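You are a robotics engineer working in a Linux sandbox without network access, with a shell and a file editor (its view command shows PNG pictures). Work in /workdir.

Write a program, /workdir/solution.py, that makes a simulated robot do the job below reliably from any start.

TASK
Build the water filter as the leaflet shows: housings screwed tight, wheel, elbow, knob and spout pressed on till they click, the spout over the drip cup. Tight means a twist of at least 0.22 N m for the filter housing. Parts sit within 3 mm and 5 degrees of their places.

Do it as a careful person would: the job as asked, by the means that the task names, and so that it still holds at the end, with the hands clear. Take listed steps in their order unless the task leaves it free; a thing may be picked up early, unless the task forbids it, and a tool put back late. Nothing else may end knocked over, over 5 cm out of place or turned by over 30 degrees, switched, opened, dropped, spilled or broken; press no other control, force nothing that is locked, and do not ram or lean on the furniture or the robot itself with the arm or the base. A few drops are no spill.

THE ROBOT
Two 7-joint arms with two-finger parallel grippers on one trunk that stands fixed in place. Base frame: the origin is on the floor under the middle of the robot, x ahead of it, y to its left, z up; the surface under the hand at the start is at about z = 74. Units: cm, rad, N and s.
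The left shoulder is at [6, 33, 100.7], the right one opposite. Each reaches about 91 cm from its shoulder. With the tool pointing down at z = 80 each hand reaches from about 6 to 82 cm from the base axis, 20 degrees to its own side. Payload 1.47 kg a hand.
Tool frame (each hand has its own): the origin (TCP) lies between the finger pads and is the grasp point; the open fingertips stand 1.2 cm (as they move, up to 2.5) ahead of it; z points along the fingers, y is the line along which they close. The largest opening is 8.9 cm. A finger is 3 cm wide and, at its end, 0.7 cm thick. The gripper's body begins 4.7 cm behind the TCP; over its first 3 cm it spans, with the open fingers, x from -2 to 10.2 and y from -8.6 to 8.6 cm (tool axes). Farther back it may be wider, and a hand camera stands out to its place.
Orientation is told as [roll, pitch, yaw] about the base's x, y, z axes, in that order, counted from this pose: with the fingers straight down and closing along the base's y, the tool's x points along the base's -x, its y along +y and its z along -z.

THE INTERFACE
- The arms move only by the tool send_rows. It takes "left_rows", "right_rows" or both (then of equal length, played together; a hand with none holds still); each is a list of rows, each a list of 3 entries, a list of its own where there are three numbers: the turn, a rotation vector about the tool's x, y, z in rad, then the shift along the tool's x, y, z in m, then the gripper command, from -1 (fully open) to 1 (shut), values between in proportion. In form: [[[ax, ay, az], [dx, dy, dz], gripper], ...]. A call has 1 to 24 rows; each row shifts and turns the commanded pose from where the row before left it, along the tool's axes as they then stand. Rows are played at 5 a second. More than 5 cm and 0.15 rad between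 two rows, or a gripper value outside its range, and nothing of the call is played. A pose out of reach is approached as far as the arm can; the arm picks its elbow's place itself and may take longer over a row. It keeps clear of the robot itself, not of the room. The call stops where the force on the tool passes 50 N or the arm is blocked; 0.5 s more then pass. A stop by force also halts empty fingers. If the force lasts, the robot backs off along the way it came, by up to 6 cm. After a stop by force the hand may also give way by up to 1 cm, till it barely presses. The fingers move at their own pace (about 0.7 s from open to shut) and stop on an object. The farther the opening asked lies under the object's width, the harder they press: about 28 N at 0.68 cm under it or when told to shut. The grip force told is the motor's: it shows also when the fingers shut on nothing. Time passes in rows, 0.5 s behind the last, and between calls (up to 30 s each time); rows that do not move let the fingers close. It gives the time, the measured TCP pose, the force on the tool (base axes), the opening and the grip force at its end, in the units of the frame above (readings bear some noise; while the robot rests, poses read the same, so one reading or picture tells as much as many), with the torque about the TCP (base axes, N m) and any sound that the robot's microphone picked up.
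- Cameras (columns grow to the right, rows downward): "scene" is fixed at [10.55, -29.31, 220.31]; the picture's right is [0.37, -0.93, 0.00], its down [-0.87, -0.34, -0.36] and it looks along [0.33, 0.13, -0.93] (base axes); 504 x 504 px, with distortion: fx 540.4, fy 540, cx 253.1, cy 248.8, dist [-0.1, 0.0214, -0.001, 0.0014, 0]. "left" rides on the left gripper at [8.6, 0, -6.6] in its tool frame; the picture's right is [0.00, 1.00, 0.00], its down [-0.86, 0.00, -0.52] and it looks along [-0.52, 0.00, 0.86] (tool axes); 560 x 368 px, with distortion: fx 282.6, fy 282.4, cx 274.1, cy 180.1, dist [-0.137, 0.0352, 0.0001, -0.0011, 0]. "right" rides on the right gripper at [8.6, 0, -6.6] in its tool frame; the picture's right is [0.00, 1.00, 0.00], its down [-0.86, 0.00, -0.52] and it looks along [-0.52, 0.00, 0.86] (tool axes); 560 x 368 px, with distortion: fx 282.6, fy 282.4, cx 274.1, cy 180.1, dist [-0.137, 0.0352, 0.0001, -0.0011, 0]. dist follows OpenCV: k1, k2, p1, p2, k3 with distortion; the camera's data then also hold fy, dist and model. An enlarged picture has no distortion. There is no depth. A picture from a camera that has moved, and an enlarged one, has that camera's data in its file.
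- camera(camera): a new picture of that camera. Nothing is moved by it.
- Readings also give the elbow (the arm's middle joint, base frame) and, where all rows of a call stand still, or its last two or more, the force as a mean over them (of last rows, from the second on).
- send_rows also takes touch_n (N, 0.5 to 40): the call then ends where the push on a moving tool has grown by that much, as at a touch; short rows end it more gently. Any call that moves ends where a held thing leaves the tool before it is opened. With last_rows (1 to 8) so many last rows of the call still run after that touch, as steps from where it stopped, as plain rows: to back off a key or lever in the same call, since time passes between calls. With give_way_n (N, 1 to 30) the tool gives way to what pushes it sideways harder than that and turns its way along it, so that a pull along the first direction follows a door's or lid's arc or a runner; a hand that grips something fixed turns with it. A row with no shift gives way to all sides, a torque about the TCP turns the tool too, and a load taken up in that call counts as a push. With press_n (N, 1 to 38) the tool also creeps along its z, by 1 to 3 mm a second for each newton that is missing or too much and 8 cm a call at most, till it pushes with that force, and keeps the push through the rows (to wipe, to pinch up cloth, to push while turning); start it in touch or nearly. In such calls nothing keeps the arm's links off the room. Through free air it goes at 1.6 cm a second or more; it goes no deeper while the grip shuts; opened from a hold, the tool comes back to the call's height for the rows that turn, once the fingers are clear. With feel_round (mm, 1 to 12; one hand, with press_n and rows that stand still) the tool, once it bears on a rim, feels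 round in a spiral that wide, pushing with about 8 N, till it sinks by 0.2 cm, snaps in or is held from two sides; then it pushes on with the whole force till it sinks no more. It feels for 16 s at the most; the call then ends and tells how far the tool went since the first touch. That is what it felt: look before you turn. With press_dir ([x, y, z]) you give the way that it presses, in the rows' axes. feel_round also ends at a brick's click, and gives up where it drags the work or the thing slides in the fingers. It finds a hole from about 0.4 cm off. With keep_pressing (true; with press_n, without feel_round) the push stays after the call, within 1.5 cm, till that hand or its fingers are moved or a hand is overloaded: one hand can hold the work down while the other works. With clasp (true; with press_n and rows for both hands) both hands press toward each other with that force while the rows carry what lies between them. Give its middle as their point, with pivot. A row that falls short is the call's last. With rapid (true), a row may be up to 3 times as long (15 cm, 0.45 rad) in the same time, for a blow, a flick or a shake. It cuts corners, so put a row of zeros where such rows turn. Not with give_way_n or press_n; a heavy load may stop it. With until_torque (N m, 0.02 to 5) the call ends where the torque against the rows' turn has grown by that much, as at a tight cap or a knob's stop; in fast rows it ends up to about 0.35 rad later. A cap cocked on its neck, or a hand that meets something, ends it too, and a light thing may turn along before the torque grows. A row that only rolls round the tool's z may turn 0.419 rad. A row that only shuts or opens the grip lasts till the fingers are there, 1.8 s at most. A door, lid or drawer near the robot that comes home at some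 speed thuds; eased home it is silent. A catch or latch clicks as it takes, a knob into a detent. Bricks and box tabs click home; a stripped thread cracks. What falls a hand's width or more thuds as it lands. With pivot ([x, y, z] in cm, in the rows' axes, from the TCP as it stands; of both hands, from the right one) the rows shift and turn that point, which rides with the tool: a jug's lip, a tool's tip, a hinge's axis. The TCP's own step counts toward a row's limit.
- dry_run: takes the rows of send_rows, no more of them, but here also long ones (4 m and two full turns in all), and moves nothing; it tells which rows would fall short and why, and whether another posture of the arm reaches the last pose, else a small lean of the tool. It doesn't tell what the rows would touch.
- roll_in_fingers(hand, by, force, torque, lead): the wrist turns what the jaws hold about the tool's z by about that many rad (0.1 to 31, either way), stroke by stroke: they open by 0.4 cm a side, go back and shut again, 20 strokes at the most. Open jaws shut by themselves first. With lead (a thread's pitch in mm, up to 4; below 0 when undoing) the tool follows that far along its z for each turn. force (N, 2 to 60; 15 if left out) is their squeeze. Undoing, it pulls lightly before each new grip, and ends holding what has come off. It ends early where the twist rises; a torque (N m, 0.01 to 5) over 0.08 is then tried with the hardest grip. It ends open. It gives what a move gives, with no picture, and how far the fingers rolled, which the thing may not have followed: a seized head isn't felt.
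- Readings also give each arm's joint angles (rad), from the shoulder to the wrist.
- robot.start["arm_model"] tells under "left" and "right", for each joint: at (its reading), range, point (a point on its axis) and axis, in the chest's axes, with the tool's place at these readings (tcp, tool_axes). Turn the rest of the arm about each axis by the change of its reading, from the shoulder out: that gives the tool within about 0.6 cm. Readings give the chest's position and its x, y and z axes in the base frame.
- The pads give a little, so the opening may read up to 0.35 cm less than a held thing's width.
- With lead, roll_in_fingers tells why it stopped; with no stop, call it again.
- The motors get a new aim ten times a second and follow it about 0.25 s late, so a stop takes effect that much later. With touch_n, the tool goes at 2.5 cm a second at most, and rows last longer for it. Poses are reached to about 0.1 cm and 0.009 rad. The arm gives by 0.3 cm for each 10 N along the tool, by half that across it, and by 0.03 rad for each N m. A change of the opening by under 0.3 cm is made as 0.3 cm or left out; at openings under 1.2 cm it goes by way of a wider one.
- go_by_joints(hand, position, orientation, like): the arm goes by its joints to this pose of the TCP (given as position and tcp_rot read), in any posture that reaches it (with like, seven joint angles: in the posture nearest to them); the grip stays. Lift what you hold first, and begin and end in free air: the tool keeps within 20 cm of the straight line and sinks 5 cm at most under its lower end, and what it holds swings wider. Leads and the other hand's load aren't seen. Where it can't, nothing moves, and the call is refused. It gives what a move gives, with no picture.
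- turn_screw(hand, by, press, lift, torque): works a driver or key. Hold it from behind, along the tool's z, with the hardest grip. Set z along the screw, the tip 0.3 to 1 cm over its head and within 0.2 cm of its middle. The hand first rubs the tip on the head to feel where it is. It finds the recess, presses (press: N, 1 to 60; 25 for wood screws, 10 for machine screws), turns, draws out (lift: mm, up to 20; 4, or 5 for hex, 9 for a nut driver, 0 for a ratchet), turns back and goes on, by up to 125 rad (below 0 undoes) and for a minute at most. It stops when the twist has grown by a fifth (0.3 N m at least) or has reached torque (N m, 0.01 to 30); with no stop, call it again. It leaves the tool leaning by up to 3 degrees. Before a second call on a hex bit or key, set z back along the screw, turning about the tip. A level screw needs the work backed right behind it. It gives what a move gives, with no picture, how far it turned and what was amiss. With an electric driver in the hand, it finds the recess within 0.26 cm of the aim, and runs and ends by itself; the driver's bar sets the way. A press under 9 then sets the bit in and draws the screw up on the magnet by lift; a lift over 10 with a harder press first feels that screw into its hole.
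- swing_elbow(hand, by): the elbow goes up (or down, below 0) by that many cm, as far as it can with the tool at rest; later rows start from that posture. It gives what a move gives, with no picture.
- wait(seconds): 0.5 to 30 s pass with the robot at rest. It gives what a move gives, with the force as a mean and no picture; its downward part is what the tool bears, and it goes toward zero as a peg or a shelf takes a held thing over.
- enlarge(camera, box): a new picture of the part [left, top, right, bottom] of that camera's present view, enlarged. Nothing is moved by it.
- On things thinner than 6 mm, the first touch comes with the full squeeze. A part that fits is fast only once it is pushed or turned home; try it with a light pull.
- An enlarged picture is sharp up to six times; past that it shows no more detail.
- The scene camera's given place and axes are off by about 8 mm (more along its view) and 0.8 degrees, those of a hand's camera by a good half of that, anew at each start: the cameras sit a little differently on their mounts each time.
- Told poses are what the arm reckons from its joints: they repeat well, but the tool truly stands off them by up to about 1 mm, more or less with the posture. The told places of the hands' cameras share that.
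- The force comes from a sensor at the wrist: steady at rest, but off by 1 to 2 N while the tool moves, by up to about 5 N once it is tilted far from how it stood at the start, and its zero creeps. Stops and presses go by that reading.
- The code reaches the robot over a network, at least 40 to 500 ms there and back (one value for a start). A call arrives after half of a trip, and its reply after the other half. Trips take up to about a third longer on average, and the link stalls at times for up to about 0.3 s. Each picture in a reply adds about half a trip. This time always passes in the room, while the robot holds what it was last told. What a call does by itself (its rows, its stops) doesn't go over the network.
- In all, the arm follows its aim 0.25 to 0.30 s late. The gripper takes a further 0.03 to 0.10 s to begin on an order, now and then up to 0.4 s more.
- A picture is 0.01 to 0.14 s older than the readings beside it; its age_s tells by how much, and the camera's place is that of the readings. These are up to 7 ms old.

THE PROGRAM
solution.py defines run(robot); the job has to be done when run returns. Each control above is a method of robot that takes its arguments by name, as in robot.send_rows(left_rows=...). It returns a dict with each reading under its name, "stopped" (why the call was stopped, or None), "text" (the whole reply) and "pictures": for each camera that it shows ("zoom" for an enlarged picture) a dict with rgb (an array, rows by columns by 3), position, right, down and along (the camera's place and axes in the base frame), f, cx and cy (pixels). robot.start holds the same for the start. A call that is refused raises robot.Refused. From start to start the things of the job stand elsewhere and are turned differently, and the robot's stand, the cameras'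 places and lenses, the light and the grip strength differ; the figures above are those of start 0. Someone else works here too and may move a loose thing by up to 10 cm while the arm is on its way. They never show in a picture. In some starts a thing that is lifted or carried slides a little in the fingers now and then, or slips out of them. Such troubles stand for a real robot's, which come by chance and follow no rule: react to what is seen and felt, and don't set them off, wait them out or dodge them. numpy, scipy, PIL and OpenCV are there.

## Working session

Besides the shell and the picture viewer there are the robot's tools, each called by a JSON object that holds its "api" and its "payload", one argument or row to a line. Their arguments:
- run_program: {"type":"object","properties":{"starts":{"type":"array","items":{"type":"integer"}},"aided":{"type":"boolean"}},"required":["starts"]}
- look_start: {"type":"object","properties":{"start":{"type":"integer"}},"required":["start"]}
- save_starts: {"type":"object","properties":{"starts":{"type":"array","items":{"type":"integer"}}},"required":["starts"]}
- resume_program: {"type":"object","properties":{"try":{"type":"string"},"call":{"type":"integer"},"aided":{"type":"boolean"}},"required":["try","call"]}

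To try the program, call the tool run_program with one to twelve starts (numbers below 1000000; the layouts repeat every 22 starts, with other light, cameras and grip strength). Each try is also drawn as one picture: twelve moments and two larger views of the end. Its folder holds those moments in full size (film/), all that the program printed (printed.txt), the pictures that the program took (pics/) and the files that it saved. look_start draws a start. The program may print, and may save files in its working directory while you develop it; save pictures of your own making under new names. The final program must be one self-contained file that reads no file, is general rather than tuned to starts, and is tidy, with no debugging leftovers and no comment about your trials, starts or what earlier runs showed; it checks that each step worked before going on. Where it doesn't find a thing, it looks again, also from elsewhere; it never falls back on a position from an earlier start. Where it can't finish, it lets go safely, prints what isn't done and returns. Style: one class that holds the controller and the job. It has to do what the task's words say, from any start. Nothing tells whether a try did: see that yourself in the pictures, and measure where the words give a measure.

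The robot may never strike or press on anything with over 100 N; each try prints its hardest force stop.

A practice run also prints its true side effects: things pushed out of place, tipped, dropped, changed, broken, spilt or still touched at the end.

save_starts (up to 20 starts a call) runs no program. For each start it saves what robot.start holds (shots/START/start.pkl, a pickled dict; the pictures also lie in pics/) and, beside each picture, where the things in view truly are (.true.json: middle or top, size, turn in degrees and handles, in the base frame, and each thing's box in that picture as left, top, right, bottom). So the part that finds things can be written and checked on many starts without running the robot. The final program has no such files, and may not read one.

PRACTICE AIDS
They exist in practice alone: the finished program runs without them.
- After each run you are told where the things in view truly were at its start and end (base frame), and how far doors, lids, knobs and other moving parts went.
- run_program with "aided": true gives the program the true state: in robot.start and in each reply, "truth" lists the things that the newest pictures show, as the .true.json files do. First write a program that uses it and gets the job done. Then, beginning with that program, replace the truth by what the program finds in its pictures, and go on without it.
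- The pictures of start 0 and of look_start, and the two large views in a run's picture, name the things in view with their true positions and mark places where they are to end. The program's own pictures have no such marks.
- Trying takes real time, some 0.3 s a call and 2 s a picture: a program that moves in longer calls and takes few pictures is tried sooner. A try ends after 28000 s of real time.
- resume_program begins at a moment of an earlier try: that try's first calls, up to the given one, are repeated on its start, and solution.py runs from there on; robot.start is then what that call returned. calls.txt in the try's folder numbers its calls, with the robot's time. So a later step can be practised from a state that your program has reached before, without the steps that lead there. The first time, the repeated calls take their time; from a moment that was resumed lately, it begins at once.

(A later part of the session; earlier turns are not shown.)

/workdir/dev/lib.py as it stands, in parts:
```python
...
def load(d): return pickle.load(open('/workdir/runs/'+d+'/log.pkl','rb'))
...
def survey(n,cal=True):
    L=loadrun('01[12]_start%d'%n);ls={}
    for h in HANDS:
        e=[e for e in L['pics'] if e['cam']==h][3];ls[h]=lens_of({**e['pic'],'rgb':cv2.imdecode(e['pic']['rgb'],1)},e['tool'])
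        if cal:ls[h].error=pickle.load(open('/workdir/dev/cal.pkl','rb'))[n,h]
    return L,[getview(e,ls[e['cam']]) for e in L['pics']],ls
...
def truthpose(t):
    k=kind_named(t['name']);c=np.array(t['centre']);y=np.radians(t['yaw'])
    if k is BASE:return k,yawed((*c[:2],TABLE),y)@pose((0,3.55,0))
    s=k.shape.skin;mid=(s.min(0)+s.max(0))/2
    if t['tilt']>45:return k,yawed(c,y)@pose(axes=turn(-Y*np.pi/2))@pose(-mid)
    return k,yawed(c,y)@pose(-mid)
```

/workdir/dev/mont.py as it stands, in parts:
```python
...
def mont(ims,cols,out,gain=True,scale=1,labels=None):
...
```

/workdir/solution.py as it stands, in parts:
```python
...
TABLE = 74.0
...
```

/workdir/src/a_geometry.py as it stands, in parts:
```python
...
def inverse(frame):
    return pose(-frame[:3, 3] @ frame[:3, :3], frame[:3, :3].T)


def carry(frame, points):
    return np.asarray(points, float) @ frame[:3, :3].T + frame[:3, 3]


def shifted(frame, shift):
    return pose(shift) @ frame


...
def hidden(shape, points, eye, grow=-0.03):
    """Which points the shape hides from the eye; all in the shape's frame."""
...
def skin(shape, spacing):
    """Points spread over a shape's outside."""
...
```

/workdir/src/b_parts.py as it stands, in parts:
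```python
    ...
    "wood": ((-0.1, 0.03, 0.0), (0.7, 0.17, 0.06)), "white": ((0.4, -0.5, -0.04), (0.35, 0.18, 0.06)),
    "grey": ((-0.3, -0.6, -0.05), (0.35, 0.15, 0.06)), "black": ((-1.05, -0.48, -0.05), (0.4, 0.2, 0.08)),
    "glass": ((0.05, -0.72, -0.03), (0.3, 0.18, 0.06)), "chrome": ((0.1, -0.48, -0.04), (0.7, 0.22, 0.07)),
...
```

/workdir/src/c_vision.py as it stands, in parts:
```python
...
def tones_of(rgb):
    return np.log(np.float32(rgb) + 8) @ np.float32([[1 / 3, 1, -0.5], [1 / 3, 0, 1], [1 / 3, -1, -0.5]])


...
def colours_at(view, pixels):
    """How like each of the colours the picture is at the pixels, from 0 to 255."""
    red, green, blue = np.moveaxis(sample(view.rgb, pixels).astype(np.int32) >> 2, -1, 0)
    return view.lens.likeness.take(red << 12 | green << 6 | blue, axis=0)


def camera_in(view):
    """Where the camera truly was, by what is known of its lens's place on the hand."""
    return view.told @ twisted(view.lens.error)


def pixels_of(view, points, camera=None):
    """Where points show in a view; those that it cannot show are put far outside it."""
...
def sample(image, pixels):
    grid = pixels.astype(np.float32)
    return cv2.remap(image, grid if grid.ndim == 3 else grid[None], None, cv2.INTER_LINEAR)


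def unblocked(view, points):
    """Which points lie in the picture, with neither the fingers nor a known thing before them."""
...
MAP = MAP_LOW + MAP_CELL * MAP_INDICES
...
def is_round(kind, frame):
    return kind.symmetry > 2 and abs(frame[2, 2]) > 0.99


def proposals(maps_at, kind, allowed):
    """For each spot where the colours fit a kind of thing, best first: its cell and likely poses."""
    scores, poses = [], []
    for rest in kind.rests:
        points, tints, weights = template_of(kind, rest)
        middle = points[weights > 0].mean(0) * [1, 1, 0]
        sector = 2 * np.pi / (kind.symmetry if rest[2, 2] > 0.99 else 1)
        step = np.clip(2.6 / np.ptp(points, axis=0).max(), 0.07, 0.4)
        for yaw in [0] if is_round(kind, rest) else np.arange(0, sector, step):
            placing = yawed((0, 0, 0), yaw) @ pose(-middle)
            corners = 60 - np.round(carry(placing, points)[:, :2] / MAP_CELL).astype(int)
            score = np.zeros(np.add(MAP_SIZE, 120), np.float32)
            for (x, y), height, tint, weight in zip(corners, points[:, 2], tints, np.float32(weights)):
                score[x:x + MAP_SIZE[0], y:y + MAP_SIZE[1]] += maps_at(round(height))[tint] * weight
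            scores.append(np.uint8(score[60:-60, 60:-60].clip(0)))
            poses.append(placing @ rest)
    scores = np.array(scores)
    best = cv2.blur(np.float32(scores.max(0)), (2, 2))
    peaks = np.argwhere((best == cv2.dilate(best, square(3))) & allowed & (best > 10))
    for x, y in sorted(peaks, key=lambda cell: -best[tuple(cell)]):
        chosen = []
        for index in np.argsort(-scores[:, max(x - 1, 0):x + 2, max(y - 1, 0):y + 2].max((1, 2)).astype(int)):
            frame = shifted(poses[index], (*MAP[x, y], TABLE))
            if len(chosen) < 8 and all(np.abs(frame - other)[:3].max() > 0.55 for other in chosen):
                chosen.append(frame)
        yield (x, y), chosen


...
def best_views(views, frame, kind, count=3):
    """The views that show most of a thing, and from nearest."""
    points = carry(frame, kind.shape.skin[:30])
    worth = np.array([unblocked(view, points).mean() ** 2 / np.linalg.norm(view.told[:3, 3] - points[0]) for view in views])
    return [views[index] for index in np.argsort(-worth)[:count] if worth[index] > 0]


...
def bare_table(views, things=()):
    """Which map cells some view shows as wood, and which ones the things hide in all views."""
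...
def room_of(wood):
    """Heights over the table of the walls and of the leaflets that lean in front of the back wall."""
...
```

```bash
cd /workdir && cat src/d_planning.py src/e_robot.py
```

```text
# ---------------------------------------------------------------- arms

LEVERS = np.array([60, 60, 45, 45, 25, 25, 12])
BALL_POINTS = unit(np.array([X, -X, Y, -Y, -Z, X - Z, -X - Z, Y - Z, -Y - Z]))


def arm_of(start, hand):
    """An arm's joints as twists in the base frame, and balls that cover its links."""
    model = start["arm_model"][hand]
    chest = pose(start["chest position"], np.transpose(start["chest axes"]))
    points, axes = carry(chest, model["point"]), unit(np.array(model["axis"]) @ chest[:3, :3].T)
    twists = np.zeros((7, 4, 4))
    twists[:, :3, :3], twists[:, :3, 3] = np.cross(np.eye(3), axes[:, None]), np.cross(points, axes)
    tool = chest @ pose(model["tcp"], Rotation.from_matrix(np.transpose(model["tool_axes"])).as_matrix())
    side = 1 if hand == "left" else -1
    shoulder, elbow, wrist, flange = points[[1, 3, 5, 6]]
    fore, out = axes[4] * np.sign(axes[4] @ (wrist - elbow)), side * axes
    runs = [(2, (shoulder + points[2]) / 2, points[2], 6.0, 3), (3, elbow, elbow + 7.5 * out[3], 5.2, 2),
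            (3, elbow + 7 * out[3], wrist - 20 * fore, 5.2, 3), (3, wrist - 16 * fore, wrist - 13 * fore, 5.0, 2),
            (4, wrist - 13 * fore + 2 * out[5], wrist + 6 * out[5], 4.5, 4), (5, wrist, wrist + 3 * out[5], 4.8, 2),
            (5, flange - 11 * tool[:3, 2], flange, 4.6, 3)]
    link, middle, radius = (np.array(column) for column in zip(*(
        (link, middle, radius) for link, a, b, radius, count in runs for middle in np.linspace(a, b, count))))
    return SimpleNamespace(side=side, shoulder=shoulder, rest=np.array(model["at"]), twists=twists, tool=tool,
                           limits=np.transpose(model["range"]) + [[0.1], [-0.1]], points=points, axes=axes,
                           link=link, middle=middle, radius=radius)


def link_motions(arm, joints):
    """How each link has moved from the arm's rest, for a list of postures."""
    change = (np.atleast_2d(joints) - arm.rest)[..., None, None]
    motions = np.eye(4) + np.sin(change) * arm.twists + (1 - np.cos(change)) * (arm.twists @ arm.twists)
    for index in range(1, 7):
        motions[:, index] = motions[:, index - 1] @ motions[:, index]
    return motions


def tools_at(arm, joints):
    return link_motions(arm, joints)[:, 6] @ arm.tool


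def arm_points(arm, joints):
    motions = link_motions(arm, joints)[:, arm.link]
    middles = (motions[..., :3, :3] @ arm.middle[..., None])[..., 0] + motions[..., :3, 3]
    return (middles[:, :, None] + arm.radius[:, None, None] * BALL_POINTS).reshape(len(middles), -1, 3)


def solve_joints(arm, tools, joints, swivel=None, rounds=12):
    """Postures near the given ones that reach the tool poses, and whether they do.

    With swivel, the third joint is drawn to that angle and the last one may wrap round.
    """
    joints = np.array(np.broadcast_to(joints, (len(tools), 7)))
    low, high = arm.limits.copy()
    if swivel is not None:
        low[6], high[6] = -np.inf, np.inf
    for count in range(rounds):
        motions = link_motions(arm, joints)
        reached = motions[:, 6] @ arm.tool
        axes = (motions[..., :3, :3] @ arm.axes[..., None])[..., 0]
        points = (motions[..., :3, :3] @ arm.points[..., None])[..., 0] + motions[..., :3, 3]
        jacobian = np.concatenate([np.cross(axes, reached[:, None, :3, 3] - points) / 30, axes], -1)
        twist = Rotation.from_matrix(tools[:, :3, :3] @ reached[:, :3, :3].swapaxes(1, 2)).as_rotvec()
        error = np.c_[(tools[:, :3, 3] - reached[:, :3, 3]) / 30, twist]
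        step = np.zeros_like(joints)
        if swivel is not None and count < rounds - 5:
            step[:, 2] = swivel - joints[:, 2]
        wanted = error[..., None] - jacobian.swapaxes(1, 2) @ step[..., None]
        step += (jacobian @ np.linalg.solve(jacobian.swapaxes(1, 2) @ jacobian + 1e-3 * np.eye(6), wanted))[..., 0]
        joints = (joints + step / np.abs(step / 0.5).max(1, keepdims=True).clip(1)).clip(low, high)
    joints[:, 6] = (joints[:, 6] + np.pi) % (2 * np.pi) - np.pi
    return joints, (np.linalg.norm(error, axis=1) < 0.003) & (np.abs(joints[:, 6]) <= arm.limits[1, 6] + 1e-6)


def first_guess(arm, tools):
    """Rough postures with the elbow up, from which the tool poses can be solved."""
    away = tools[:, :3, 3] - 22 * tools[:, :3, 2] - arm.shoulder
    stretch = np.linalg.norm(away, axis=1) / 70
    joints = np.zeros((len(tools), 7))
    joints[:, 0] = -arm.side * np.arctan2(away[:, 1], away[:, 0])
    joints[:, 1], joints[:, 3], joints[:, 5] = 1.6 * stretch - 0.8, 3.2 - 2.2 * stretch, 1.2
    relative = tools_at(arm, joints)[:, :3, :3].swapaxes(1, 2) @ tools[:, :3, :3]
    sense = np.sign(arm.axes[6] @ arm.tool[:3, 2])
    joints[:, 6] = sense * np.arctan2(relative[:, 1, 0] - relative[:, 0, 1], relative[:, 0, 0] + relative[:, 1, 1])
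    return joints


# ---------------------------------------------------------------- room to move

FLOOR_LOW, FLOOR_CELL, FLOOR_SIZE = np.array([-30.0, -90.0]), 0.25, np.array([560, 720])
MARGINS = np.array([0.15, 0.5, 1.0, 2.0])
BLOCKED = 1000.0


def cells_of(points):
    cells = ((points[..., :2] - FLOOR_LOW) / FLOOR_CELL).astype(int).clip(0, FLOOR_SIZE - 1)
    return cells[..., 0], cells[..., 1]


def relief_of(ground, things):
    """The height of all that stands on each cell of the table, widened by each of the margins."""
    heights = ground.copy()
    for thing in things:
        points = carry(thing.frame, thing.kind.shape.skin)
        np.maximum.at(heights, cells_of(points), points[:, 2].astype(np.float32))
    sizes = 2 * np.round(MARGINS / FLOOR_CELL - 0.15).astype(int) + 1
    return np.dstack([cv2.dilate(heights, cv2.getStructuringElement(cv2.MORPH_ELLIPSE, (n, n))) for n in sizes])


def crowding(relief, points, costs=(BLOCKED, 3.0, 1.0, 0.3), above=0.05):
    """For each set of points, the cost of the margins that it does not keep."""
    return (relief[cells_of(points)] + above > points[..., 2:]).any(-2) @ np.array(costs)


def spread(tools, points):
    return points @ tools[:, :3, :3].swapaxes(1, 2) + tools[:, None, :3, 3]


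@cache
def finger_points(gap):
    return skin(shape_of(fingers(gap)), 0.7)


BODY_POINTS = skin(shape_of(HAND_BODY), 1.3)


def hand_points(gap):
    return np.vstack([finger_points(round(gap, 1)), BODY_POINTS])


def postures_for(arm, relief, tools, nearby=()):
    """The best posture for each tool pose, and its cost.

    nearby holds lists of poses which the arm must also reach from there, by rows.
    """
    swivels = np.array([0.0, -0.6, 0.6])
    count = len(tools)
    tools, swivel = np.tile(tools, (len(swivels), 1, 1)), np.repeat(swivels, count)
    joints, reached = solve_joints(arm, tools, first_guess(arm, tools), swivel, 18)
    costs = np.where(reached, 0.4 * np.abs(swivel), BLOCKED)
    for others in (None, *nearby):
        live = np.flatnonzero(costs < BLOCKED)
        if not len(live):
            break
        there = joints[live]
        if others is not None:
            there, reached = solve_joints(arm, others[live % count], there, rounds=6)
            costs[live] += BLOCKED * (~reached | (np.abs(there - joints[live]).max(1) > 0.9))
        strain = 4 * (0.75 - there[:, 3]).clip(0) + 2 * (np.abs(there[:, 6]) - 2.6).clip(0)
        costs[live] += (crowding(relief, arm_points(arm, there), (BLOCKED, BLOCKED, 6, 2), 1.0) + strain) / (1 + len(nearby))
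    best = costs.reshape(-1, count).argmin(0) * count + np.arange(count)
    return joints[best], np.where(costs[best] < BLOCKED / 4, costs[best], BLOCKED)


def parked(joints):
    """A folded posture in front of the arm's own shoulder."""
    return np.array([0.1, -0.55, 0.0, 2.3, 0.0, 1.45, np.clip(joints[6], -2.6, 2.6)])


def ways_out(arm, joints):
    """Postures through which a move can leave or reach this one: higher, and nearer the shoulder."""
    tool, home = tools_at(arm, [joints, parked(joints)])
    inward = (home - tool)[:3, 3] * [1, 1, 0]
    tools = np.array([shifted(tool, Z * up + inward * share)
                      for up, share in ((6, 0), (14, 0), (6, 0.15), (14, 0.15), (22, 0.15), (14, 0.4), (24, 0.4))])
    postures, reached = solve_joints(arm, tools, joints, rounds=8)
    return [joints, *postures[reached], parked(joints)]


def effort(first, second):
    return np.linalg.norm((second - first) * LEVERS, axis=-1)


def routes_between(arm, relief, start, goal, carried):
    """Lists of postures that lead from start to goal, the clearest and shortest first."""
    @cache
    def cost_of(first, second):
        first, second = np.array(first), np.array(second)
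        length = effort(first, second)
        steps = np.linspace(first, second, int(length / 2.5) + 2)[1:]
        hand = crowding(relief, spread(tools_at(arm, steps), carried), (BLOCKED, 60, 25, 10), 1.5)
        links = crowding(relief, arm_points(arm, steps), (BLOCKED, 200, 25, 5), 2.0)
        return (length > 0) * (length + 8 + hand.sum() + links.sum())

    routes = [(start, a, b, goal) for a in ways_out(arm, start) for b in ways_out(arm, goal)]
    ranked = []
    for length, index in sorted((effort(np.array(r[:-1]), np.array(r[1:])).sum(), i) for i, r in enumerate(routes)):
        if len(ranked) > 2 and length > ranked[2][0]:
            break
        route = routes[index]
        ranked = sorted(ranked + [(sum(cost_of(tuple(a), tuple(b)) for a, b in zip(route, route[1:])), index)])
    return [(cost, routes[index]) for cost, index in ranked[:3]]


# ---------------------------------------------------------------- the robot and its job

class Failure(Exception):
    """A step did not work."""


class FilterBuilder:
    def __init__(self, robot):
        self.robot, self.state = robot, robot.start
        self.arms = {hand: arm_of(robot.start, hand) for hand in HANDS}
        self.openings = dict.fromkeys(HANDS, WIDEST)
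        self.lenses = {hand: lens_of(robot.start["pictures"][hand], self.tool(hand)) for hand in HANDS}
        self.things = []
        self.load = None
        self.ground = np.full(FLOOR_SIZE, 200, np.float32)
        (x0, x1), (y0, y1) = cells_of(np.array([[-30, -48], [78, 50]]))
        self.ground[x0:x1, y0:y1] = TABLE + 16

    # ------------------------------------------------------------ moving

    def call(self, control, **arguments):
        reply = getattr(self.robot, control)(**arguments)
        self.state = {**self.state, **reply}
        return reply

    def tool(self, hand):
        axes = Rotation.from_euler("xyz", self.state[f"{hand}_tcp_rot"]).as_matrix() @ FINGERS_DOWN
        return pose(self.state[f"{hand}_position"], axes)

    def joints(self, hand):
        return np.array(self.state[f"{hand}_joint angles"])

    def gap(self, hand):
        return self.state[f"{hand}_finger_gap"]

    def relief(self, *left_out):
        left_out += (self.load,)
        return relief_of(self.ground, [t for t in self.things if not any(t is other for other in left_out)])

    def send(self, hand, steps, **options):
        """Plays turns and shifts in the tool's axes; tells why they stopped, if they did."""
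        grip = float(np.clip(1 - 2 * self.openings[hand] / WIDEST, -1, 1))
        rows = [[[float(a) for a in twist], [float(d) / 100 for d in shift], grip] for twist, shift in steps]
        for first in range(0, len(rows), 24):
            if self.call("send_rows", **{f"{hand}_rows": rows[first:first + 24]}, **options)["stopped"]:
                break
        return self.state["stopped"]

    def glide(self, hand, goal, step=2.5, **options):
        """Moves the tool on a straight line."""
        tool = self.tool(hand)
        twist, shift = turn_vector(tool[:3, :3].T @ goal[:3, :3]), (goal - tool)[:3, 3] @ tool[:3, :3]
        count = int(max(np.linalg.norm(shift) / step, np.linalg.norm(twist) / 0.12)) + 1
        steps = [(twist / count, shift @ turn(twist * index / count) / count) for index in range(count)]
        return self.send(hand, steps, **options)

    def set_opening(self, hand, opening):
        self.openings[hand] = np.clip(opening, 0, WIDEST)
        self.send(hand, [STILL])

    def travel(self, hand, joints, tool=None):
        """Takes the arm to a posture, clear of all that is known to be in the way."""
        for other in HANDS:
            if other != hand and np.abs(parked(self.joints(other)) - self.joints(other))[:6].max() > 0.1:
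                self.follow(other, parked(self.joints(other)), None)
        self.follow(hand, joints, tool)

    def follow(self, hand, goal, tool):
        arm, carried = self.arms[hand], hand_points(self.gap(hand))[::2]
        if self.load is not None and self.load.hand == hand:
            carried = np.vstack([carried, carry(self.load.in_hand, self.load.kind.shape.skin[:300])])
        for attempt in range(3):
            routes = routes_between(arm, self.relief(), self.joints(hand), goal, carried)
            route = routes[min(attempt, len(routes) - 1)][1]
            self.note("route", hand, [round(cost) for cost, _ in routes])
            stops = [stop for a, b in zip(route, route[1:]) if effort(a, b) > 0
                     for stop in np.linspace(a, b, int(np.abs(b - a)[:6].max() / 1.3) + 2)[1:]]
            tools = tools_at(arm, stops)
            if tool is not None:
                tools[-1] = tool
            try:
                for stop, there in zip(stops, tools):
                    angles = Rotation.from_matrix(there[:3, :3] @ FINGERS_DOWN).as_euler("xyz")
                    if self.call("go_by_joints", hand=hand, position=there[:3, 3].tolist(),
                                 orientation=angles.tolist(), like=stop.tolist())["stopped"]:
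                        raise Failure(f"the {hand} arm was stopped on its way")
                return
            except self.robot.Refused as refusal:
                self.note("refused", refusal)
        raise Failure(f"the {hand} arm found no way")

    # ------------------------------------------------------------ looking

    def picture(self, hand):
        """A new view from a hand's camera."""
        picture = self.call("camera", camera=hand)["pictures"][hand]
        return view_of(picture, self.lenses[hand], self.tool(hand), self.gap(hand))

    def look_at(self, point, distance, hands=HANDS, earlier=()):
        """A view of the point: from overhead where that can be, and unlike the earlier ones."""
        ways = [Z] + [turn(Z * around) @ turn(Y * lean) @ Z for lean in (0.35, 0.7) for around in EIGHTHS]
        cameras = np.array([pose(point + distance * way, axes_along(-way, turn(Z * roll) @ Y) @ turn(-0.1 * X))
                            for way in ways for roll in EIGHTHS])
        relief, options = self.relief(), []
        sight = point + (cameras[:, None, :3, 3] - point) * np.linspace(0.2, 1, 25)[:, None]
        costs = 4 * (1 + cameras[:, 2, 2]) + crowding(self.relief()[..., :1] * (len(self.things) > 0), sight, [6.0])
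        for view in earlier:
            costs += 4 * (1 - np.linalg.norm(cameras[:, :3, 3] - view.told[:3, 3], axis=1) / (0.6 * distance)).clip(0)
            costs += 1.5 * (cameras[:, :3, 0] @ view.told[:3, 0]).clip(0)
        for hand in hands:
            arm, tools = self.arms[hand], cameras @ inverse(self.lenses[hand].told)
            total = costs + 2 * (1 + tools[:, 2, 2]) + BLOCKED * (arm.side * tools[:, 1, 3] < -CROSSING)
            total += crowding(relief, spread(tools, hand_points(self.gap(hand))[::3]), (0, 0, BLOCKED, 5), 3.0)
            live = np.flatnonzero(total < BLOCKED)
            if len(live):
                joints, strain = postures_for(arm, relief, tools[live])
                total = total[live] + strain + effort(self.joints(hand), joints) / 80
                options.append((total.min(), hand, joints[total.argmin()], tools[live[total.argmin()]]))
        cost, hand, joints, tool = min(options, key=lambda option: option[0], default=(BLOCKED,) * 4)
        if cost >= BLOCKED:
            raise Failure(f"no view of {np.round(point[:2])}")
        self.travel(hand, joints, tool)
        return self.picture(hand)

    def note(self, *words):
        pass
```

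```bash
cd /workdir && cat dev/dbg.py dev/lib.py dev/t6.py dev/x1.py dev/mont.py dev/t2.py
```

```text
import pickle, time, sys, json, traceback
np.set_printoptions(precision=2, suppress=True, linewidth=200)
class Dbg(FilterBuilder):
    def __init__(s, robot):
        s.out = open('out.txt', 'w', buffering=1); s.pics = []; s.n = 0; s.truth = []; s.t0 = time.time()
        s.resumed = 'arm_model' not in robot.start
        if s.resumed:
            old = pickle.load(open('/workdir/shots/0/start.pkl', 'rb'))
            class R:
                start = old
            super().__init__(R); s.robot, s.state = robot, robot.start
        else: super().__init__(robot)
        s.keep(robot.start)
    def keep(s, r):
        for t in r.get('truth') or []:
            s.truth = [o for o in s.truth if not (o['name'] == t['name'] and np.linalg.norm(np.subtract(o['centre'], t['centre'])) < 1)] + [t]
    def note(s, *w): print('   ', *w, file=s.out)
    def call(s, control, **k):
        try: r = super().call(control, **k)
        except s.robot.Refused as e:
            print('REFUSED', control, e, file=s.out); raise
        s.n += 1; s.keep(r)
        h = k.get('hand') or k.get('camera') or ('left' if 'left_rows' in k else 'right')
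        if control in ('camera', 'enlarge'):
            p = r['pictures'][h if control == 'camera' else 'zoom']
            q = dict(p); q['rgb'] = cv2.imencode('.png', p['rgb'])[1]
            s.pics.append(dict(n=s.n, cam=h, pic=q, tool=s.tool(h) if h != 'scene' else None, gap=s.gap(h) if h != 'scene' else None, truth=r.get('truth'),
                               lens=dict(vars(s.lenses[h])) if h != 'scene' else None, things=[(t.kind.name, t.frame.copy()) for t in s.things]))
            print(s.n, 'pic', len(s.pics) - 1, h, file=s.out)
        else:
            o = {a: b for a, b in k.items() if not a.endswith('rows') and a not in ('hand', 'position', 'orientation', 'like')}
            extra = [l for l in r['text'].split('\n') if l and not l.startswith(('t:', 'left_', 'right_', 'chest', 'truth'))]
            print(s.n, control[:4], h[0], o or '', 'p', np.array(r[h + '_position']), 'F', np.array(r[h + '_wrist_force']).round(1), 'M', np.array(r[h + '_moment']), 'g', r[h + '_finger_gap'], r[h + '_grip_force'], r['stopped'] or '', ' '.join(extra)[:400], file=s.out)
        return r
    def save(s):
        s.note('real %.0f s, cpu %.0f s, sim %.0f s' % (time.time() - s.t0, time.process_time(), s.state['t']))
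        pickle.dump(dict(pics=s.pics, truth=s.truth), open('log.pkl', 'wb'))
def run(robot):
    s = Dbg(robot)
    try: main(s)
    except Exception: traceback.print_exc(file=s.out); print(traceback.format_exc()[-600:])
    finally: s.save()
import glob,pickle,sys
for f in sorted(glob.glob('/workdir/src/[a-d]_*.py')): exec(compile(open(f).read(),f,'exec'))
from mont import mont
np.set_printoptions(precision=3,suppress=True,linewidth=150)
def load(d): return pickle.load(open('/workdir/runs/'+d+'/log.pkl','rb'))
def mkview(e):
    tool=pose(*e['pose']);v=view_of(e['pic'],tool);v.blockers=[(shape_of(fingers(e['r'][e['cam']+'_finger_gap'])),tool,.5)];v.raw=e['pic']['rgb'];v.tag=e['tag'];return v
def draw(v,items,sp=.12,s=1,crop=None):
    im=cv2.resize(v.raw if hasattr(v,'raw') else v.rgb.astype(np.uint8),None,fx=s,fy=s,interpolation=cv2.INTER_CUBIC)
    im=np.clip(im*min(2.2,235/max(30,np.percentile(im,99.5))),0,255).astype(np.uint8);allp=[]
    for sh,T in items:
        p=visible_edges(v,sh,T,sp)[1];allp.append(p)
        for u in (p+.5)*s-.5: cv2.circle(im,tuple(int(round(a*16)) for a in u),10,(255,0,255),-1,cv2.LINE_AA,4)
    if crop:
        p=np.vstack(allp)
        if len(p):
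            c=((p.min(0)+p.max(0))/2+.5)*s;im=cv2.getRectSubPix(im,crop,tuple(map(float,c)))
        else: im=im[:crop[1],:crop[0]]
    return im
def tri(vs,uv):
    A=np.zeros((3,3));b=np.zeros(3)
    for v,u in zip(vs,uv):
        K=np.array([[v.focal[0],0,v.middle[0]],[0,v.focal[1],v.middle[1]],[0,0,1]])
        n=cv2.undistortPoints(np.array(u,float).reshape(1,1,2),K,v.dist).ravel();d=unit(v.camera[:3,:3]@np.r_[n,1]);M=np.eye(3)-np.outer(d,d);A+=M;b+=M@v.camera[:3,3]
    return np.linalg.solve(A,b)
def onz(v,u,z):
    K=np.array([[v.focal[0],0,v.middle[0]],[0,v.focal[1],v.middle[1]],[0,0,1]])
    n=cv2.undistortPoints(np.array(u,float).reshape(-1,1,2),K,v.dist).reshape(-1,2);d=np.c_[n,np.ones(len(n))]@v.camera[:3,:3].T;c=v.camera[:3,3];return c+d*(z-c[2])/d[:,2:]
import time
def loadrun(d):
    d=glob.glob('/workdir/runs/'+d)[-1]
    L=pickle.load(open(d+'/log.pkl','rb'));return L
def getview(e,lens=None):
    p=dict(e['pic']);p['rgb']=cv2.imdecode(p['rgb'],1)
    v=view_of(p,lens or SimpleNamespace(**e['lens']),e['tool'],e['gap']);v.hand=e['cam'];v.raw=p['rgb']
    return v
def survey(n,cal=True):
    L=loadrun('01[12]_start%d'%n);ls={}
    for h in HANDS:
        e=[e for e in L['pics'] if e['cam']==h][3];ls[h]=lens_of({**e['pic'],'rgb':cv2.imdecode(e['pic']['rgb'],1)},e['tool'])
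        if cal:ls[h].error=pickle.load(open('/workdir/dev/cal.pkl','rb'))[n,h]
    return L,[getview(e,ls[e['cam']]) for e in L['pics']],ls
KINDS=[BASE,RING,SEDIMENT,CARBON,MINERAL,CAP,HOUSING,BAR,KNOB,WHEEL,ELBOW,COLLAR,CUP,GRID,SPOUT]
def kind_named(n): return [k for k in KINDS if k.name in n][-1] if 'collar' not in n else COLLAR
def truthpose(t):
    k=kind_named(t['name']);c=np.array(t['centre']);y=np.radians(t['yaw'])
    if k is BASE:return k,yawed((*c[:2],TABLE),y)@pose((0,3.55,0))
    s=k.shape.skin;mid=(s.min(0)+s.max(0))/2
    if t['tilt']>45:return k,yawed(c,y)@pose(axes=turn(-Y*np.pi/2))@pose(-mid)
    return k,yawed(c,y)@pose(-mid)
from lib import *
NUM={RING.name:3,CAP.name:3,HOUSING.name:3};LIKELY=0
out={};ST=[[BASE],[BAR,RING,CAP,MINERAL,KNOB,WHEEL,HOUSING],[CUP,SEDIMENT,CARBON,GRID,COLLAR],[ELBOW,SPOUT]]
for n in eval(sys.argv[1]):
    L,V,ls=survey(n);t=time.time();H=room_of(bare_table(V)[0]);things=[]
    for st in ST:
      M=colour_maps(V[:5]+V[7:12],things,H)
      for k in st:
        allowed=(H==0)&(MAP[...,0]>28)
        if k is not SPOUT: allowed&=~footprints(things,.4)
        K=find(V,M,k,NUM.get(k.name,1),allowed);out[n,k.name]=[(a.frame,a.score) for a in K];things+=K
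        for v in V:v.blockers=[(t_.kind.shape,t_.frame) for t_ in things]
    print(n,'%.1f'%(time.time()-t),end='; ')
    for tr in L['truth']:
        try:k,F=truthpose(tr)
        except IndexError:continue
        m=k.shape.skin.mean(0);e=min([np.linalg.norm(carry(f,m)-carry(F,m))+3*angle_between(f[:3,2],F[:3,2]) for f,_ in out[n,k.name]]+[99])
        if e>.6 and k not in(ELBOW,SPOUT):print('MISS',k.name,round(e,1),tr['centre'],end=' ')
pickle.dump(out,open('det%s.pkl'%sys.argv[2],'wb'));print()
for k in sum(ST,[]):
    print('%-6s'%k.name[:6],*['%02d%s'%(100*out[n,k.name][-1][1],'' if abs(out[n,k.name][-1][0][2,2]-1)<.01 else '/') if len(out[n,k.name])==NUM.get(k.name,1) else '--' for n in eval(sys.argv[1])])
def main(s):
    for hand in HANDS[::-1]:
        side = s.arms[hand].side
        for x, y in ((46, 28), (82, 32)):
            v = s.look_at(np.array([x, side * y, TABLE]), 42, [hand])
        s.look_at(np.array([80, side * 30, TABLE]), 40, [hand], [v])
        s.look_at(np.array([56, side * 4, TABLE]), 42, [hand])
        b = [t for t in s.truth if 'base' in t['name']][0]
        B = yawed((*b['centre'][:2], TABLE), np.radians(b['yaw'])) @ pose((0, 3.55, 0))
        s.ground[s.ground < 100] = TABLE + 12
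        vs = []
        for i in range(3): vs.append(s.look_at(B[:3, 3] + 3 * Z, 27, [hand], vs))
        s.ground[s.ground < 100] = TABLE + 16
import sys,pickle,numpy as np,cv2
def mont(ims,cols,out,gain=True,scale=1,labels=None):
    H=max(i.shape[0] for i in ims);W=max(i.shape[1] for i in ims)
    rows=(len(ims)+cols-1)//cols;M=np.zeros((rows*H,cols*W,3),np.uint8)
    for k,i in enumerate(ims):
        if gain: i=np.clip(i*min(2.2,235/max(30,np.percentile(i,99.5))),0,255).astype(np.uint8)
        i=np.ascontiguousarray(i)
        if labels: cv2.putText(i,str(labels[k]),(3,14),0,.5,(255,255,0),1)
        M[k//cols*H:k//cols*H+i.shape[0],k%cols*W:k%cols*W+i.shape[1]]=i
    if scale!=1:M=cv2.resize(M,None,fx=scale,fy=scale,interpolation=cv2.INTER_AREA if scale<1 else cv2.INTER_CUBIC)
    cv2.imwrite(out,M[...,::-1])
if __name__=='__main__':
    L=pickle.load(open(sys.argv[1]+'/log.pkl','rb'))
    idx=eval(sys.argv[2]) if len(sys.argv)>2 else [i for i in range(len(L)) if L[i]['cam']!='scene']
    mont([L[i]['pic']['rgb'] for i in idx],int(sys.argv[3]) if len(sys.argv)>3 else 3,sys.argv[4] if len(sys.argv)>4 else '/workdir/v/a.png',labels=[f"{i} {L[i]['tag']}" for i in idx])
from lib import *
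cal={};o=[]
for n in range(22,42):
    L,V,ls=survey(n,False)
    k,B=truthpose([t for t in L['truth'] if 'base' in t['name']][0]);F=B
    for r in (.8,.3): F,sh=fit_edges(V,BASE.shape,F,freedoms_of([X,Y],[Z*.03]),r,.4,list(ls.values()))
    for h in HANDS:cal[n,h]=ls[h].error
    cal[n]=F
    F2,_=fit_edges(V,BASE.shape,F,freedoms_of([X,Y,Z],[Z*.03]),.3,.4,list(ls.values()))
    o.append([*(F-B)[:2,3],np.degrees(heading((inverse(B)@F)[:,0])),F2[2,3]-74,*cal[n,'left'],*cal[n,'right'],ls['left'].error[2]])
o=np.array(o);print(o.mean(0),'\n',o.std(0))
pickle.dump(cal,open('cal.pkl','wb'))
```

View /workdir/start0/pics/000_scene.png

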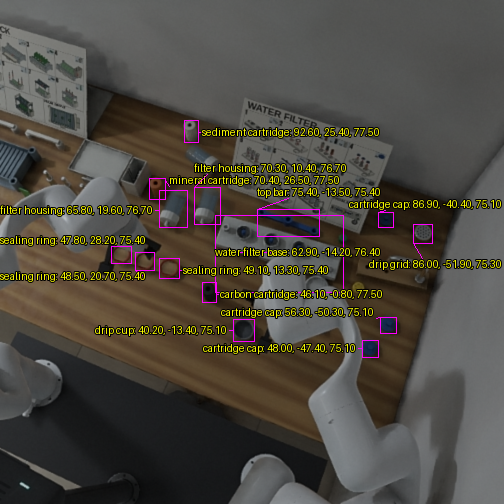

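```bash
cd /workdir && ls -t v | head -60; ls runs | head -30; cat runs/011_start22/out.txt | head -30
```

```text
a.png
b.png
o1.png
o0.png
c.png
002_start1
003_start0
004_start0
005_start0
005_start1
005_start2
005_start3
006_start0
006_start16
007_start16
008_start16
009_start16
010_start16
011_start22
011_start23
011_start24
011_start25
011_start26
011_start27
011_start28
011_start29
011_start30
011_start31
012_start32
012_start33
012_start34
012_start35
012_start36
012_start37
012_start38
    route left [87, 87, 87]
1 go_b l  p [ 36.26  30.01 118.81] F [ 0.   0.  -0.1] M [-0.01  0.01 -0.01] g 8.88 0.1  
2 go_b l  p [ 36.19  30.01 104.9 ] F [ 0.2 -0.1 -0.1] M [0.02 0.03 0.  ] g 8.88 0.0  
    route right [12752, 12765, 12766]
3 go_b r  p [ 42.29 -18.13 129.23] F [0.3 0.4 0. ] M [-0.04  0.05  0.  ] g 8.88 0.0  
4 go_b r  p [ 46.   -22.96 106.24] F [ 0.3 -0.3  0.4] M [ 0.07  0.03 -0.02] g 8.88 0.0  
5 pic 0 right
    route right [48, 61, 65]
6 go_b r  p [ 67.7  -28.43 103.07] F [-0.2 -1.  -0.3] M [ 0.1  -0.03  0.05] g 8.88 0.0  
7 pic 1 right
    route right [43, 57, 59]
8 go_b r  p [ 65.05 -20.7   99.1 ] F [-0.2 -0.6  0. ] M [0.08 0.   0.01] g 8.88 0.0  
9 pic 2 right
    route right [39, 52, 56]
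10 go_b r  p [ 52.49  -7.55 106.26] F [-0.3 -0.1  0. ] M [ 0.02 -0.01 -0.03] g 8.88 0.0  
11 pic 3 right
    route right [34, 46, 47]
12 go_b r  p [ 62.89 -17.4   94.28] F [-0.4 -0.3  0.2] M [ 0.03 -0.02 -0.03] g 8.88 0.1  
13 pic 4 right
    route right [44, 58, 61]
14 go_b r  p [61.29 -8.75 93.35] F [ 0.3 -0.3  0.1] M [ 0.05  0.06 -0.02] g 8.88 0.0  
15 pic 5 right
    route right [56, 71, 73]
16 go_b r  p [ 66.38 -21.25  93.45] F [0.  0.2 0.2] M [-0.04  0.01  0.  ] g 8.88 0.0  
17 pic 6 right
    route right [127, 127, 127]
18 go_b r  p [ 36.18 -29.94 104.85] F [0.3 0.2 0.5] M [-0.03  0.04  0.  ] g 8.88 0.1  
    route left [38, 47, 53]
19 go_b l  p [ 42.55  31.59 106.36] F [ 0.2 -0.1  0.2] M [0.02 0.03 0.  ] g 8.88 0.0  
20 pic 7 left
```

```bash
cd /workdir/dev && cat > s1.py <<'E'
from lib import *
L,V,ls=survey(int(sys.argv[1]))
idx=eval(sys.argv[2])
mont([V[i].raw for i in idx],3,'/workdir/v/a.png',labels=idx)
E
python s1.py 22 "[0,1,2,3,4,6,7,8,9]"
```

```text
(no output)
```

View /workdir/v/a.png

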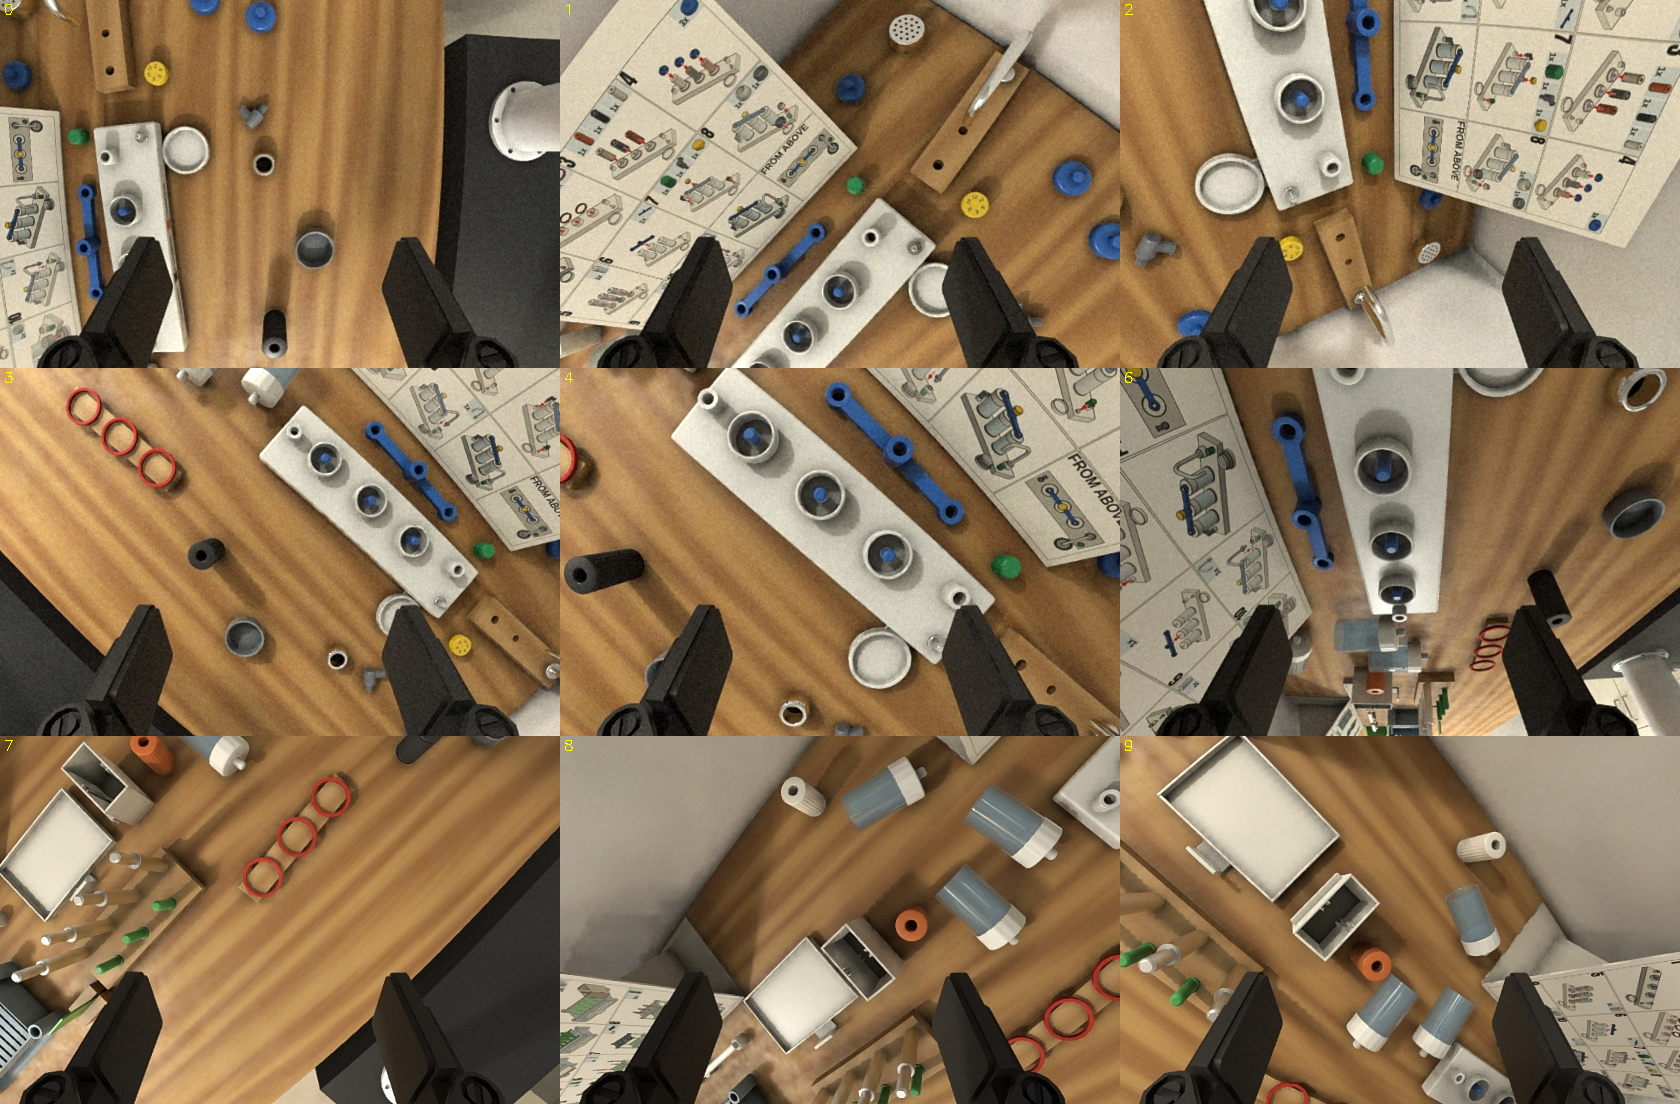

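```bash
cd /workdir/dev && cat > t10.py <<'E'
from lib import *
ims=[]
for n in range(22,42):
    L,V,ls=survey(n);H=room_of(bare_table(V)[0])
    tr=[t for t in L['truth'] if 'carbon' in t['name']][0];k,F=truthpose(tr)
    # colour statistics of top and side
    tops=[];sides=[]
    for v in best_views(V,F,k,4):
        eye=carry(inverse(F),camera_in(v)[:3,3]);p=k.shape.skin[:600];sh=~hidden(k.shape,p,eye)&unblocked(v,carry(F,p));p=p[sh]
        c=colours_at(v,pixels_of(v,carry(F,p)))[0][:,3]
        t=tones_of(v.rgb[::3,::3].reshape(-1,3));wood=np.median(t[t[:,1]>np.percentile(t[:,1],90)-.25],0)
        tt=tones_of(sample(v.rgb,pixels_of(v,carry(F,p)))[0])-wood
        top=(p[:,2]>6.99)&(np.hypot(*p[:,:2].T)<1.6)&(np.hypot(*p[:,:2].T)>.8)
        tops.append(np.median(tt[top],0)); sides.append(np.median(tt[p[:,2]<6.8],0))
    print(n,tr['centre'],tr['tilt'],'top',np.array(tops)[:,0].round(1),np.nanmedian(tops,0),'side',np.array(sides)[:,0].round(1),np.nanmedian(sides,0))
E
python t10.py 2>&1 | grep -v -i warn
```

```text
22 [46.1, -0.8, 77.5] 0 top [-0.4 -0.7 -0.6 -0.1] [-0.497 -0.64  -0.062] side [-1.  -0.7 -1.  -1. ] [-1.01  -0.364 -0.054]
23 [42.2, -4.8, 77.5] 0 top [-0.2 -0.4 -0.6 -0.7] [-0.514 -0.626 -0.062] side [-1.2 -0.6 -0.8 -0.7] [-0.733 -0.383 -0.049]
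24 [48.5, 10.9, 77.5] 0 top [-0.4 -0.6 -0.4 -0.7] [-0.496 -0.634 -0.064] side [-1.2 -1.1 -1.1 -0.6] [-1.076 -0.322 -0.051]
25 [37.7, 8.1, 77.5] 0 top [-0.6 -0.7 -0.5 -0.1] [-0.538 -0.614 -0.064] side [-0.8 -0.7 -1.  -1.2] [-0.895 -0.364 -0.056]
26 [42.3, 12.5, 77.5] 0 top [-0.7 -0.6 -0.4 -0.1] [-0.493 -0.615 -0.063] side [-0.6 -1.  -1.1 -1.2] [-1.083 -0.263 -0.044]
27 [46.8, 17.0, 77.5] 0 top [-0.4 -0.4 -0.3 -0.8] [-0.378 -0.638 -0.062] side [-1.  -1.  -1.1 -0.6] [-0.984 -0.507 -0.054]
28 [63.0, 31.4, 77.5] 0 top [-0.7 -0.6  0.5 -0.1] [-0.371 -0.648 -0.059] side [-1.  -0.6 -1.  -1.2] [-0.972 -0.369 -0.046]
29 [76.3, 29.3, 77.5] 0 top [-0.6 -0.5 -0.4 -0.6] [-0.548 -0.608 -0.056] side [-0.6 -0.9 -1.  -1. ] [-0.967 -0.447 -0.052]
30 [64.1, 20.7, 77.5] 0 top [-0.6 -0.5 -0.5 -0.6] [-0.556 -0.643 -0.065] side [-0.8 -0.9 -0.9 -0.6] [-0.828 -0.355 -0.065]
31 [41.9, 6.4, 77.5] 0 top [-0.4 -0.6  0.  -0.4] [-0.419 -0.62  -0.051] side [-1.  -1.  -1.2 -1. ] [-1.007 -0.37  -0.05 ]
32 [72.2, 36.3, 77.5] 0 top [-0.6 -0.3 -0.7 -0.4] [-0.512 -0.652 -0.065] side [-0.5 -1.1 -1.1 -1. ] [-1.038 -0.471 -0.058]
33 [40.0, -7.5, 77.5] 0 top [-0.5 -0.4 -0.6 -0.3] [-0.444 -0.625 -0.063] side [-0.6 -1.2 -0.8 -0.9] [-0.872 -0.345 -0.05 ]
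34 [39.0, 16.1, 77.5] 0 top [-0.1  0.3 -0.7 -0.5] [-0.3   -0.625 -0.06 ] side [-1.  -1.1 -0.6 -1. ] [-1.005 -0.458 -0.058]
35 [38.2, 30.2, 77.5] 0 top [-0.5 -0.  -0.9] [-0.541 -0.614 -0.061] side [-0.9 -1.1 -1.1] [-1.106 -0.257 -0.049]
36 [76.6, 34.3, 77.5] 0 top [-0.6 -0.4 -0.8 -0.6] [-0.6   -0.628 -0.064] side [-0.6 -1.  -1.1 -1.1] [-1.067 -0.331 -0.055]
37 [86.7, 23.0, 77.5] 0 top [-0.7 -0.7 -0.7 -0.4] [-0.691 -0.638 -0.057] side [-0.8 -0.7 -1.  -0.8] [-0.796 -0.485 -0.058]
38 [44.3, 7.4, 77.5] 0 top [-0.4 -0.6 -0.4  0. ] [-0.389 -0.619 -0.052] side [-1.1 -1.1 -1.1 -1.3] [-1.136 -0.386 -0.055]
39 [62.0, 14.4, 77.5] 0 top [-0.3 -0.4 -0.6 -0.6] [-0.455 -0.629 -0.059] side [-0.9 -1.  -0.6 -0.9] [-0.924 -0.445 -0.051]
40 [73.3, 23.6, 77.5] 0 top [-0.6 -0.6 -0.6 -0.1] [-0.593 -0.649 -0.063] side [-0.5 -0.7 -1.  -0.5] [-0.62  -0.388 -0.047]
41 [44.5, 2.0, 77.5] 0 top [-0.5 -0.3 -0.6 -0.6] [-0.555 -0.619 -0.062] side [-0.7 -1.3 -0.9 -0.8] [-0.844 -0.356 -0.05 ]
```

```bash
cd /workdir && python - <<'E'
import re
p='src/b_parts.py';s=open(p).read()
s=s.replace('"black": ((-1.05, -0.48, -0.05), (0.4, 0.2, 0.08))','"black": ((-0.75, -0.53, -0.06), (0.45, 0.18, 0.06))');open(p,'w').write(s)
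p='src/c_vision.py';s=open(p).read()
s=s.replace('''        chosen = []
        for index in np.argsort(-scores[:, max(x - 1, 0):x + 2, max(y - 1, 0):y + 2].max((1, 2)).astype(int)):
            frame = shifted(poses[index], (*MAP[x, y], TABLE))
            if len(chosen) < 8 and all(np.abs(frame - other)[:3].max() > 0.55 for other in chosen):
''','''        chosen = []
        for index in np.argsort(-scores[:, max(x - 1, 0):x + 2, max(y - 1, 0):y + 2].max((1, 2)).astype(int)):
            frame = shifted(poses[index], (*MAP[x, y], TABLE))
            if is_round(kind, frame) or len(chosen) < 8 and all(np.abs(frame - other).max() > 0.55 for other in chosen):
''');open(p,'w').write(s)
E
cd dev; (python t6.py "range(22,32)" a > /tmp/a.txt & python t6.py "range(32,42)" b > /tmp/b.txt; wait); cat /tmp/a.txt /tmp/b.txt
python - <<'E'
import pickle,numpy as np
c=pickle.load(open('/workdir/dev/cal.pkl','rb'))
for n in range(22,42):
    B=c[n];P=np.array([[-16.41,.67],[-10.95,.67],[-2.55,.67],[5.85,.67],[13.73,2.07],[16.17,-2.77],[13.74,-8.45]])@B[:2,:2].T+B[:2,3]
    d=np.minimum(*(np.linalg.norm(P-[6,s*33],axis=1) for s in(1,-1)))
    print(n,B[:2,3].round(1),round(np.degrees(np.arctan2(B[1,0],B[0,0]))),d.round(0))
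E
```

```text
22 6.1; 23 5.0; 24 4.7; 25 4.6; 26 4.9; 27 4.9; 28 4.7; 29 4.7; 30 4.6; 31 4.8; 
base   72 68 73 68 72 75 68 71 68 65
top ba 79 76 77 76 77 78 76 78 77 69
sealin 79 76 78 76 76 69 81 78 79 74
cartri 55 66 69 74 73 66 71 67 67 69
minera 76 69 67 67 72 62 73 79 71 64
knob   74 66 78 67 72 70 71 73 70 74
wheel  83 68/ 88 88 84 77 73 81 91 86
filter 63/ 61/ 60/ 52/ 58/ 61/ 52/ 55/ 58/ 56/
drip c 73 75 77 79 72 78 85 72 65 72
sedime 85 81 72 85 74 73 83 78 81 73
carbon 82 85 86 87 84 83 81 81 82 75
drip g 68 78 69 71 73 81 84 70 79 69
spout  76 81 79 84 83 81 83 75 78 73
elbow  39/ 33/ 44/ 44/ 41/ 44/ 36/ 43/ 41/ 36/
spout  44 62 68 71 69 66 65 63 70 67
32 5.2; 33 4.8; 34 5.7; 35 4.8; 36 4.6; 37 4.6; 38 4.8; MISS drip grid 94.3 [45.6, -47.0, 75.3] 39 4.4; 40 4.9; MISS spout collar 0.6 [85.6, -39.0, 75.0] 41 4.8; 
base   72 70 75 71 71 69 74 71 64 72
top ba 77 75 66 77 78 79 79 76 73 75
sealin 81 78 76 77 75 80 81 76 75 78
cartri 71 69 69 71 70 65 74 71 49 68
minera 74 74 70 72 67 72 75 70 54 72
knob   72 72 72 71 62 76 78 71 79 68
wheel  77 55 71 87 83 89 88 77 71 86
filter 61/ 59/ 49/ 62/ 54/ 61/ 59/ 59/ 53/ 59/
drip c 78 77 75 78 77 75 83 75 79 82
sedime 81 86 88 82 79 75 78 80 76 75
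carbon 77 85 85 78 77 81 88 80 71 86
drip g 76 75 78 76 79 83 30 76 78 80
spout  79 76 76 75 72 86 76 71 81 84
elbow  41/ 44/ 41/ 47/ 39/ 48/ 41/ 44/ 47/ 39/
spout  69 60 64 63 64 71 72 61 57 73
22 [ 66.3 -13.9] -86 [67. 67. 65. 63. 64. 59. 53.]
23 [64.8 -8.4] -90 [64. 67. 65. 62. 62. 57. 52.]
24 [65.8 -2.9] -94 [65. 66. 69. 65. 63. 58. 53.]
25 [64.9 -3.4] -90 [63. 65. 68. 64. 63. 58. 53.]
26 [66.1 -3.2] -89 [64. 66. 69. 65. 64. 59. 54.]
27 [47.8 -2.7] 176 [65. 60. 53. 47. 40. 41. 39.]
28 [64.9 -3.5] -90 [63. 65. 68. 64. 63. 58. 53.]
29 [65.6 -5. ] -91 [64. 66. 68. 64. 63. 58. 53.]
30 [51.7  4. ] -1 [41. 45. 52. 59. 65. 70. 66.]
31 [64.3 -3.6] -92 [63. 65. 67. 63. 62. 56. 52.]
32 [50.  -1.7] -172 [69. 64. 56. 49. 41. 42. 41.]
33 [59.1 -8.7] 97 [55. 55. 57. 60. 57. 60. 66.]
34 [51.9 -3.5] 180 [69. 64. 56. 49. 42. 44. 43.]
35 [64.9 -3.5] -90 [63. 65. 68. 64. 63. 58. 53.]
36 [64.9 -3.5] -90 [63. 65. 68. 64. 63. 58. 53.]
37 [64.8 -3.4] -90 [63. 65. 68. 64. 63. 58. 53.]
38 [65.  -3.5] -90 [63. 65. 68. 64. 63. 58. 53.]
39 [64.9 -8.4] -90 [65. 67. 65. 62. 62. 57. 52.]
40 [ 65.1 -13.4] -90 [67. 67. 64. 61. 61. 56. 51.]
41 [64.8 -3.5] -90 [63. 65. 68. 64. 63. 58. 53.]
```

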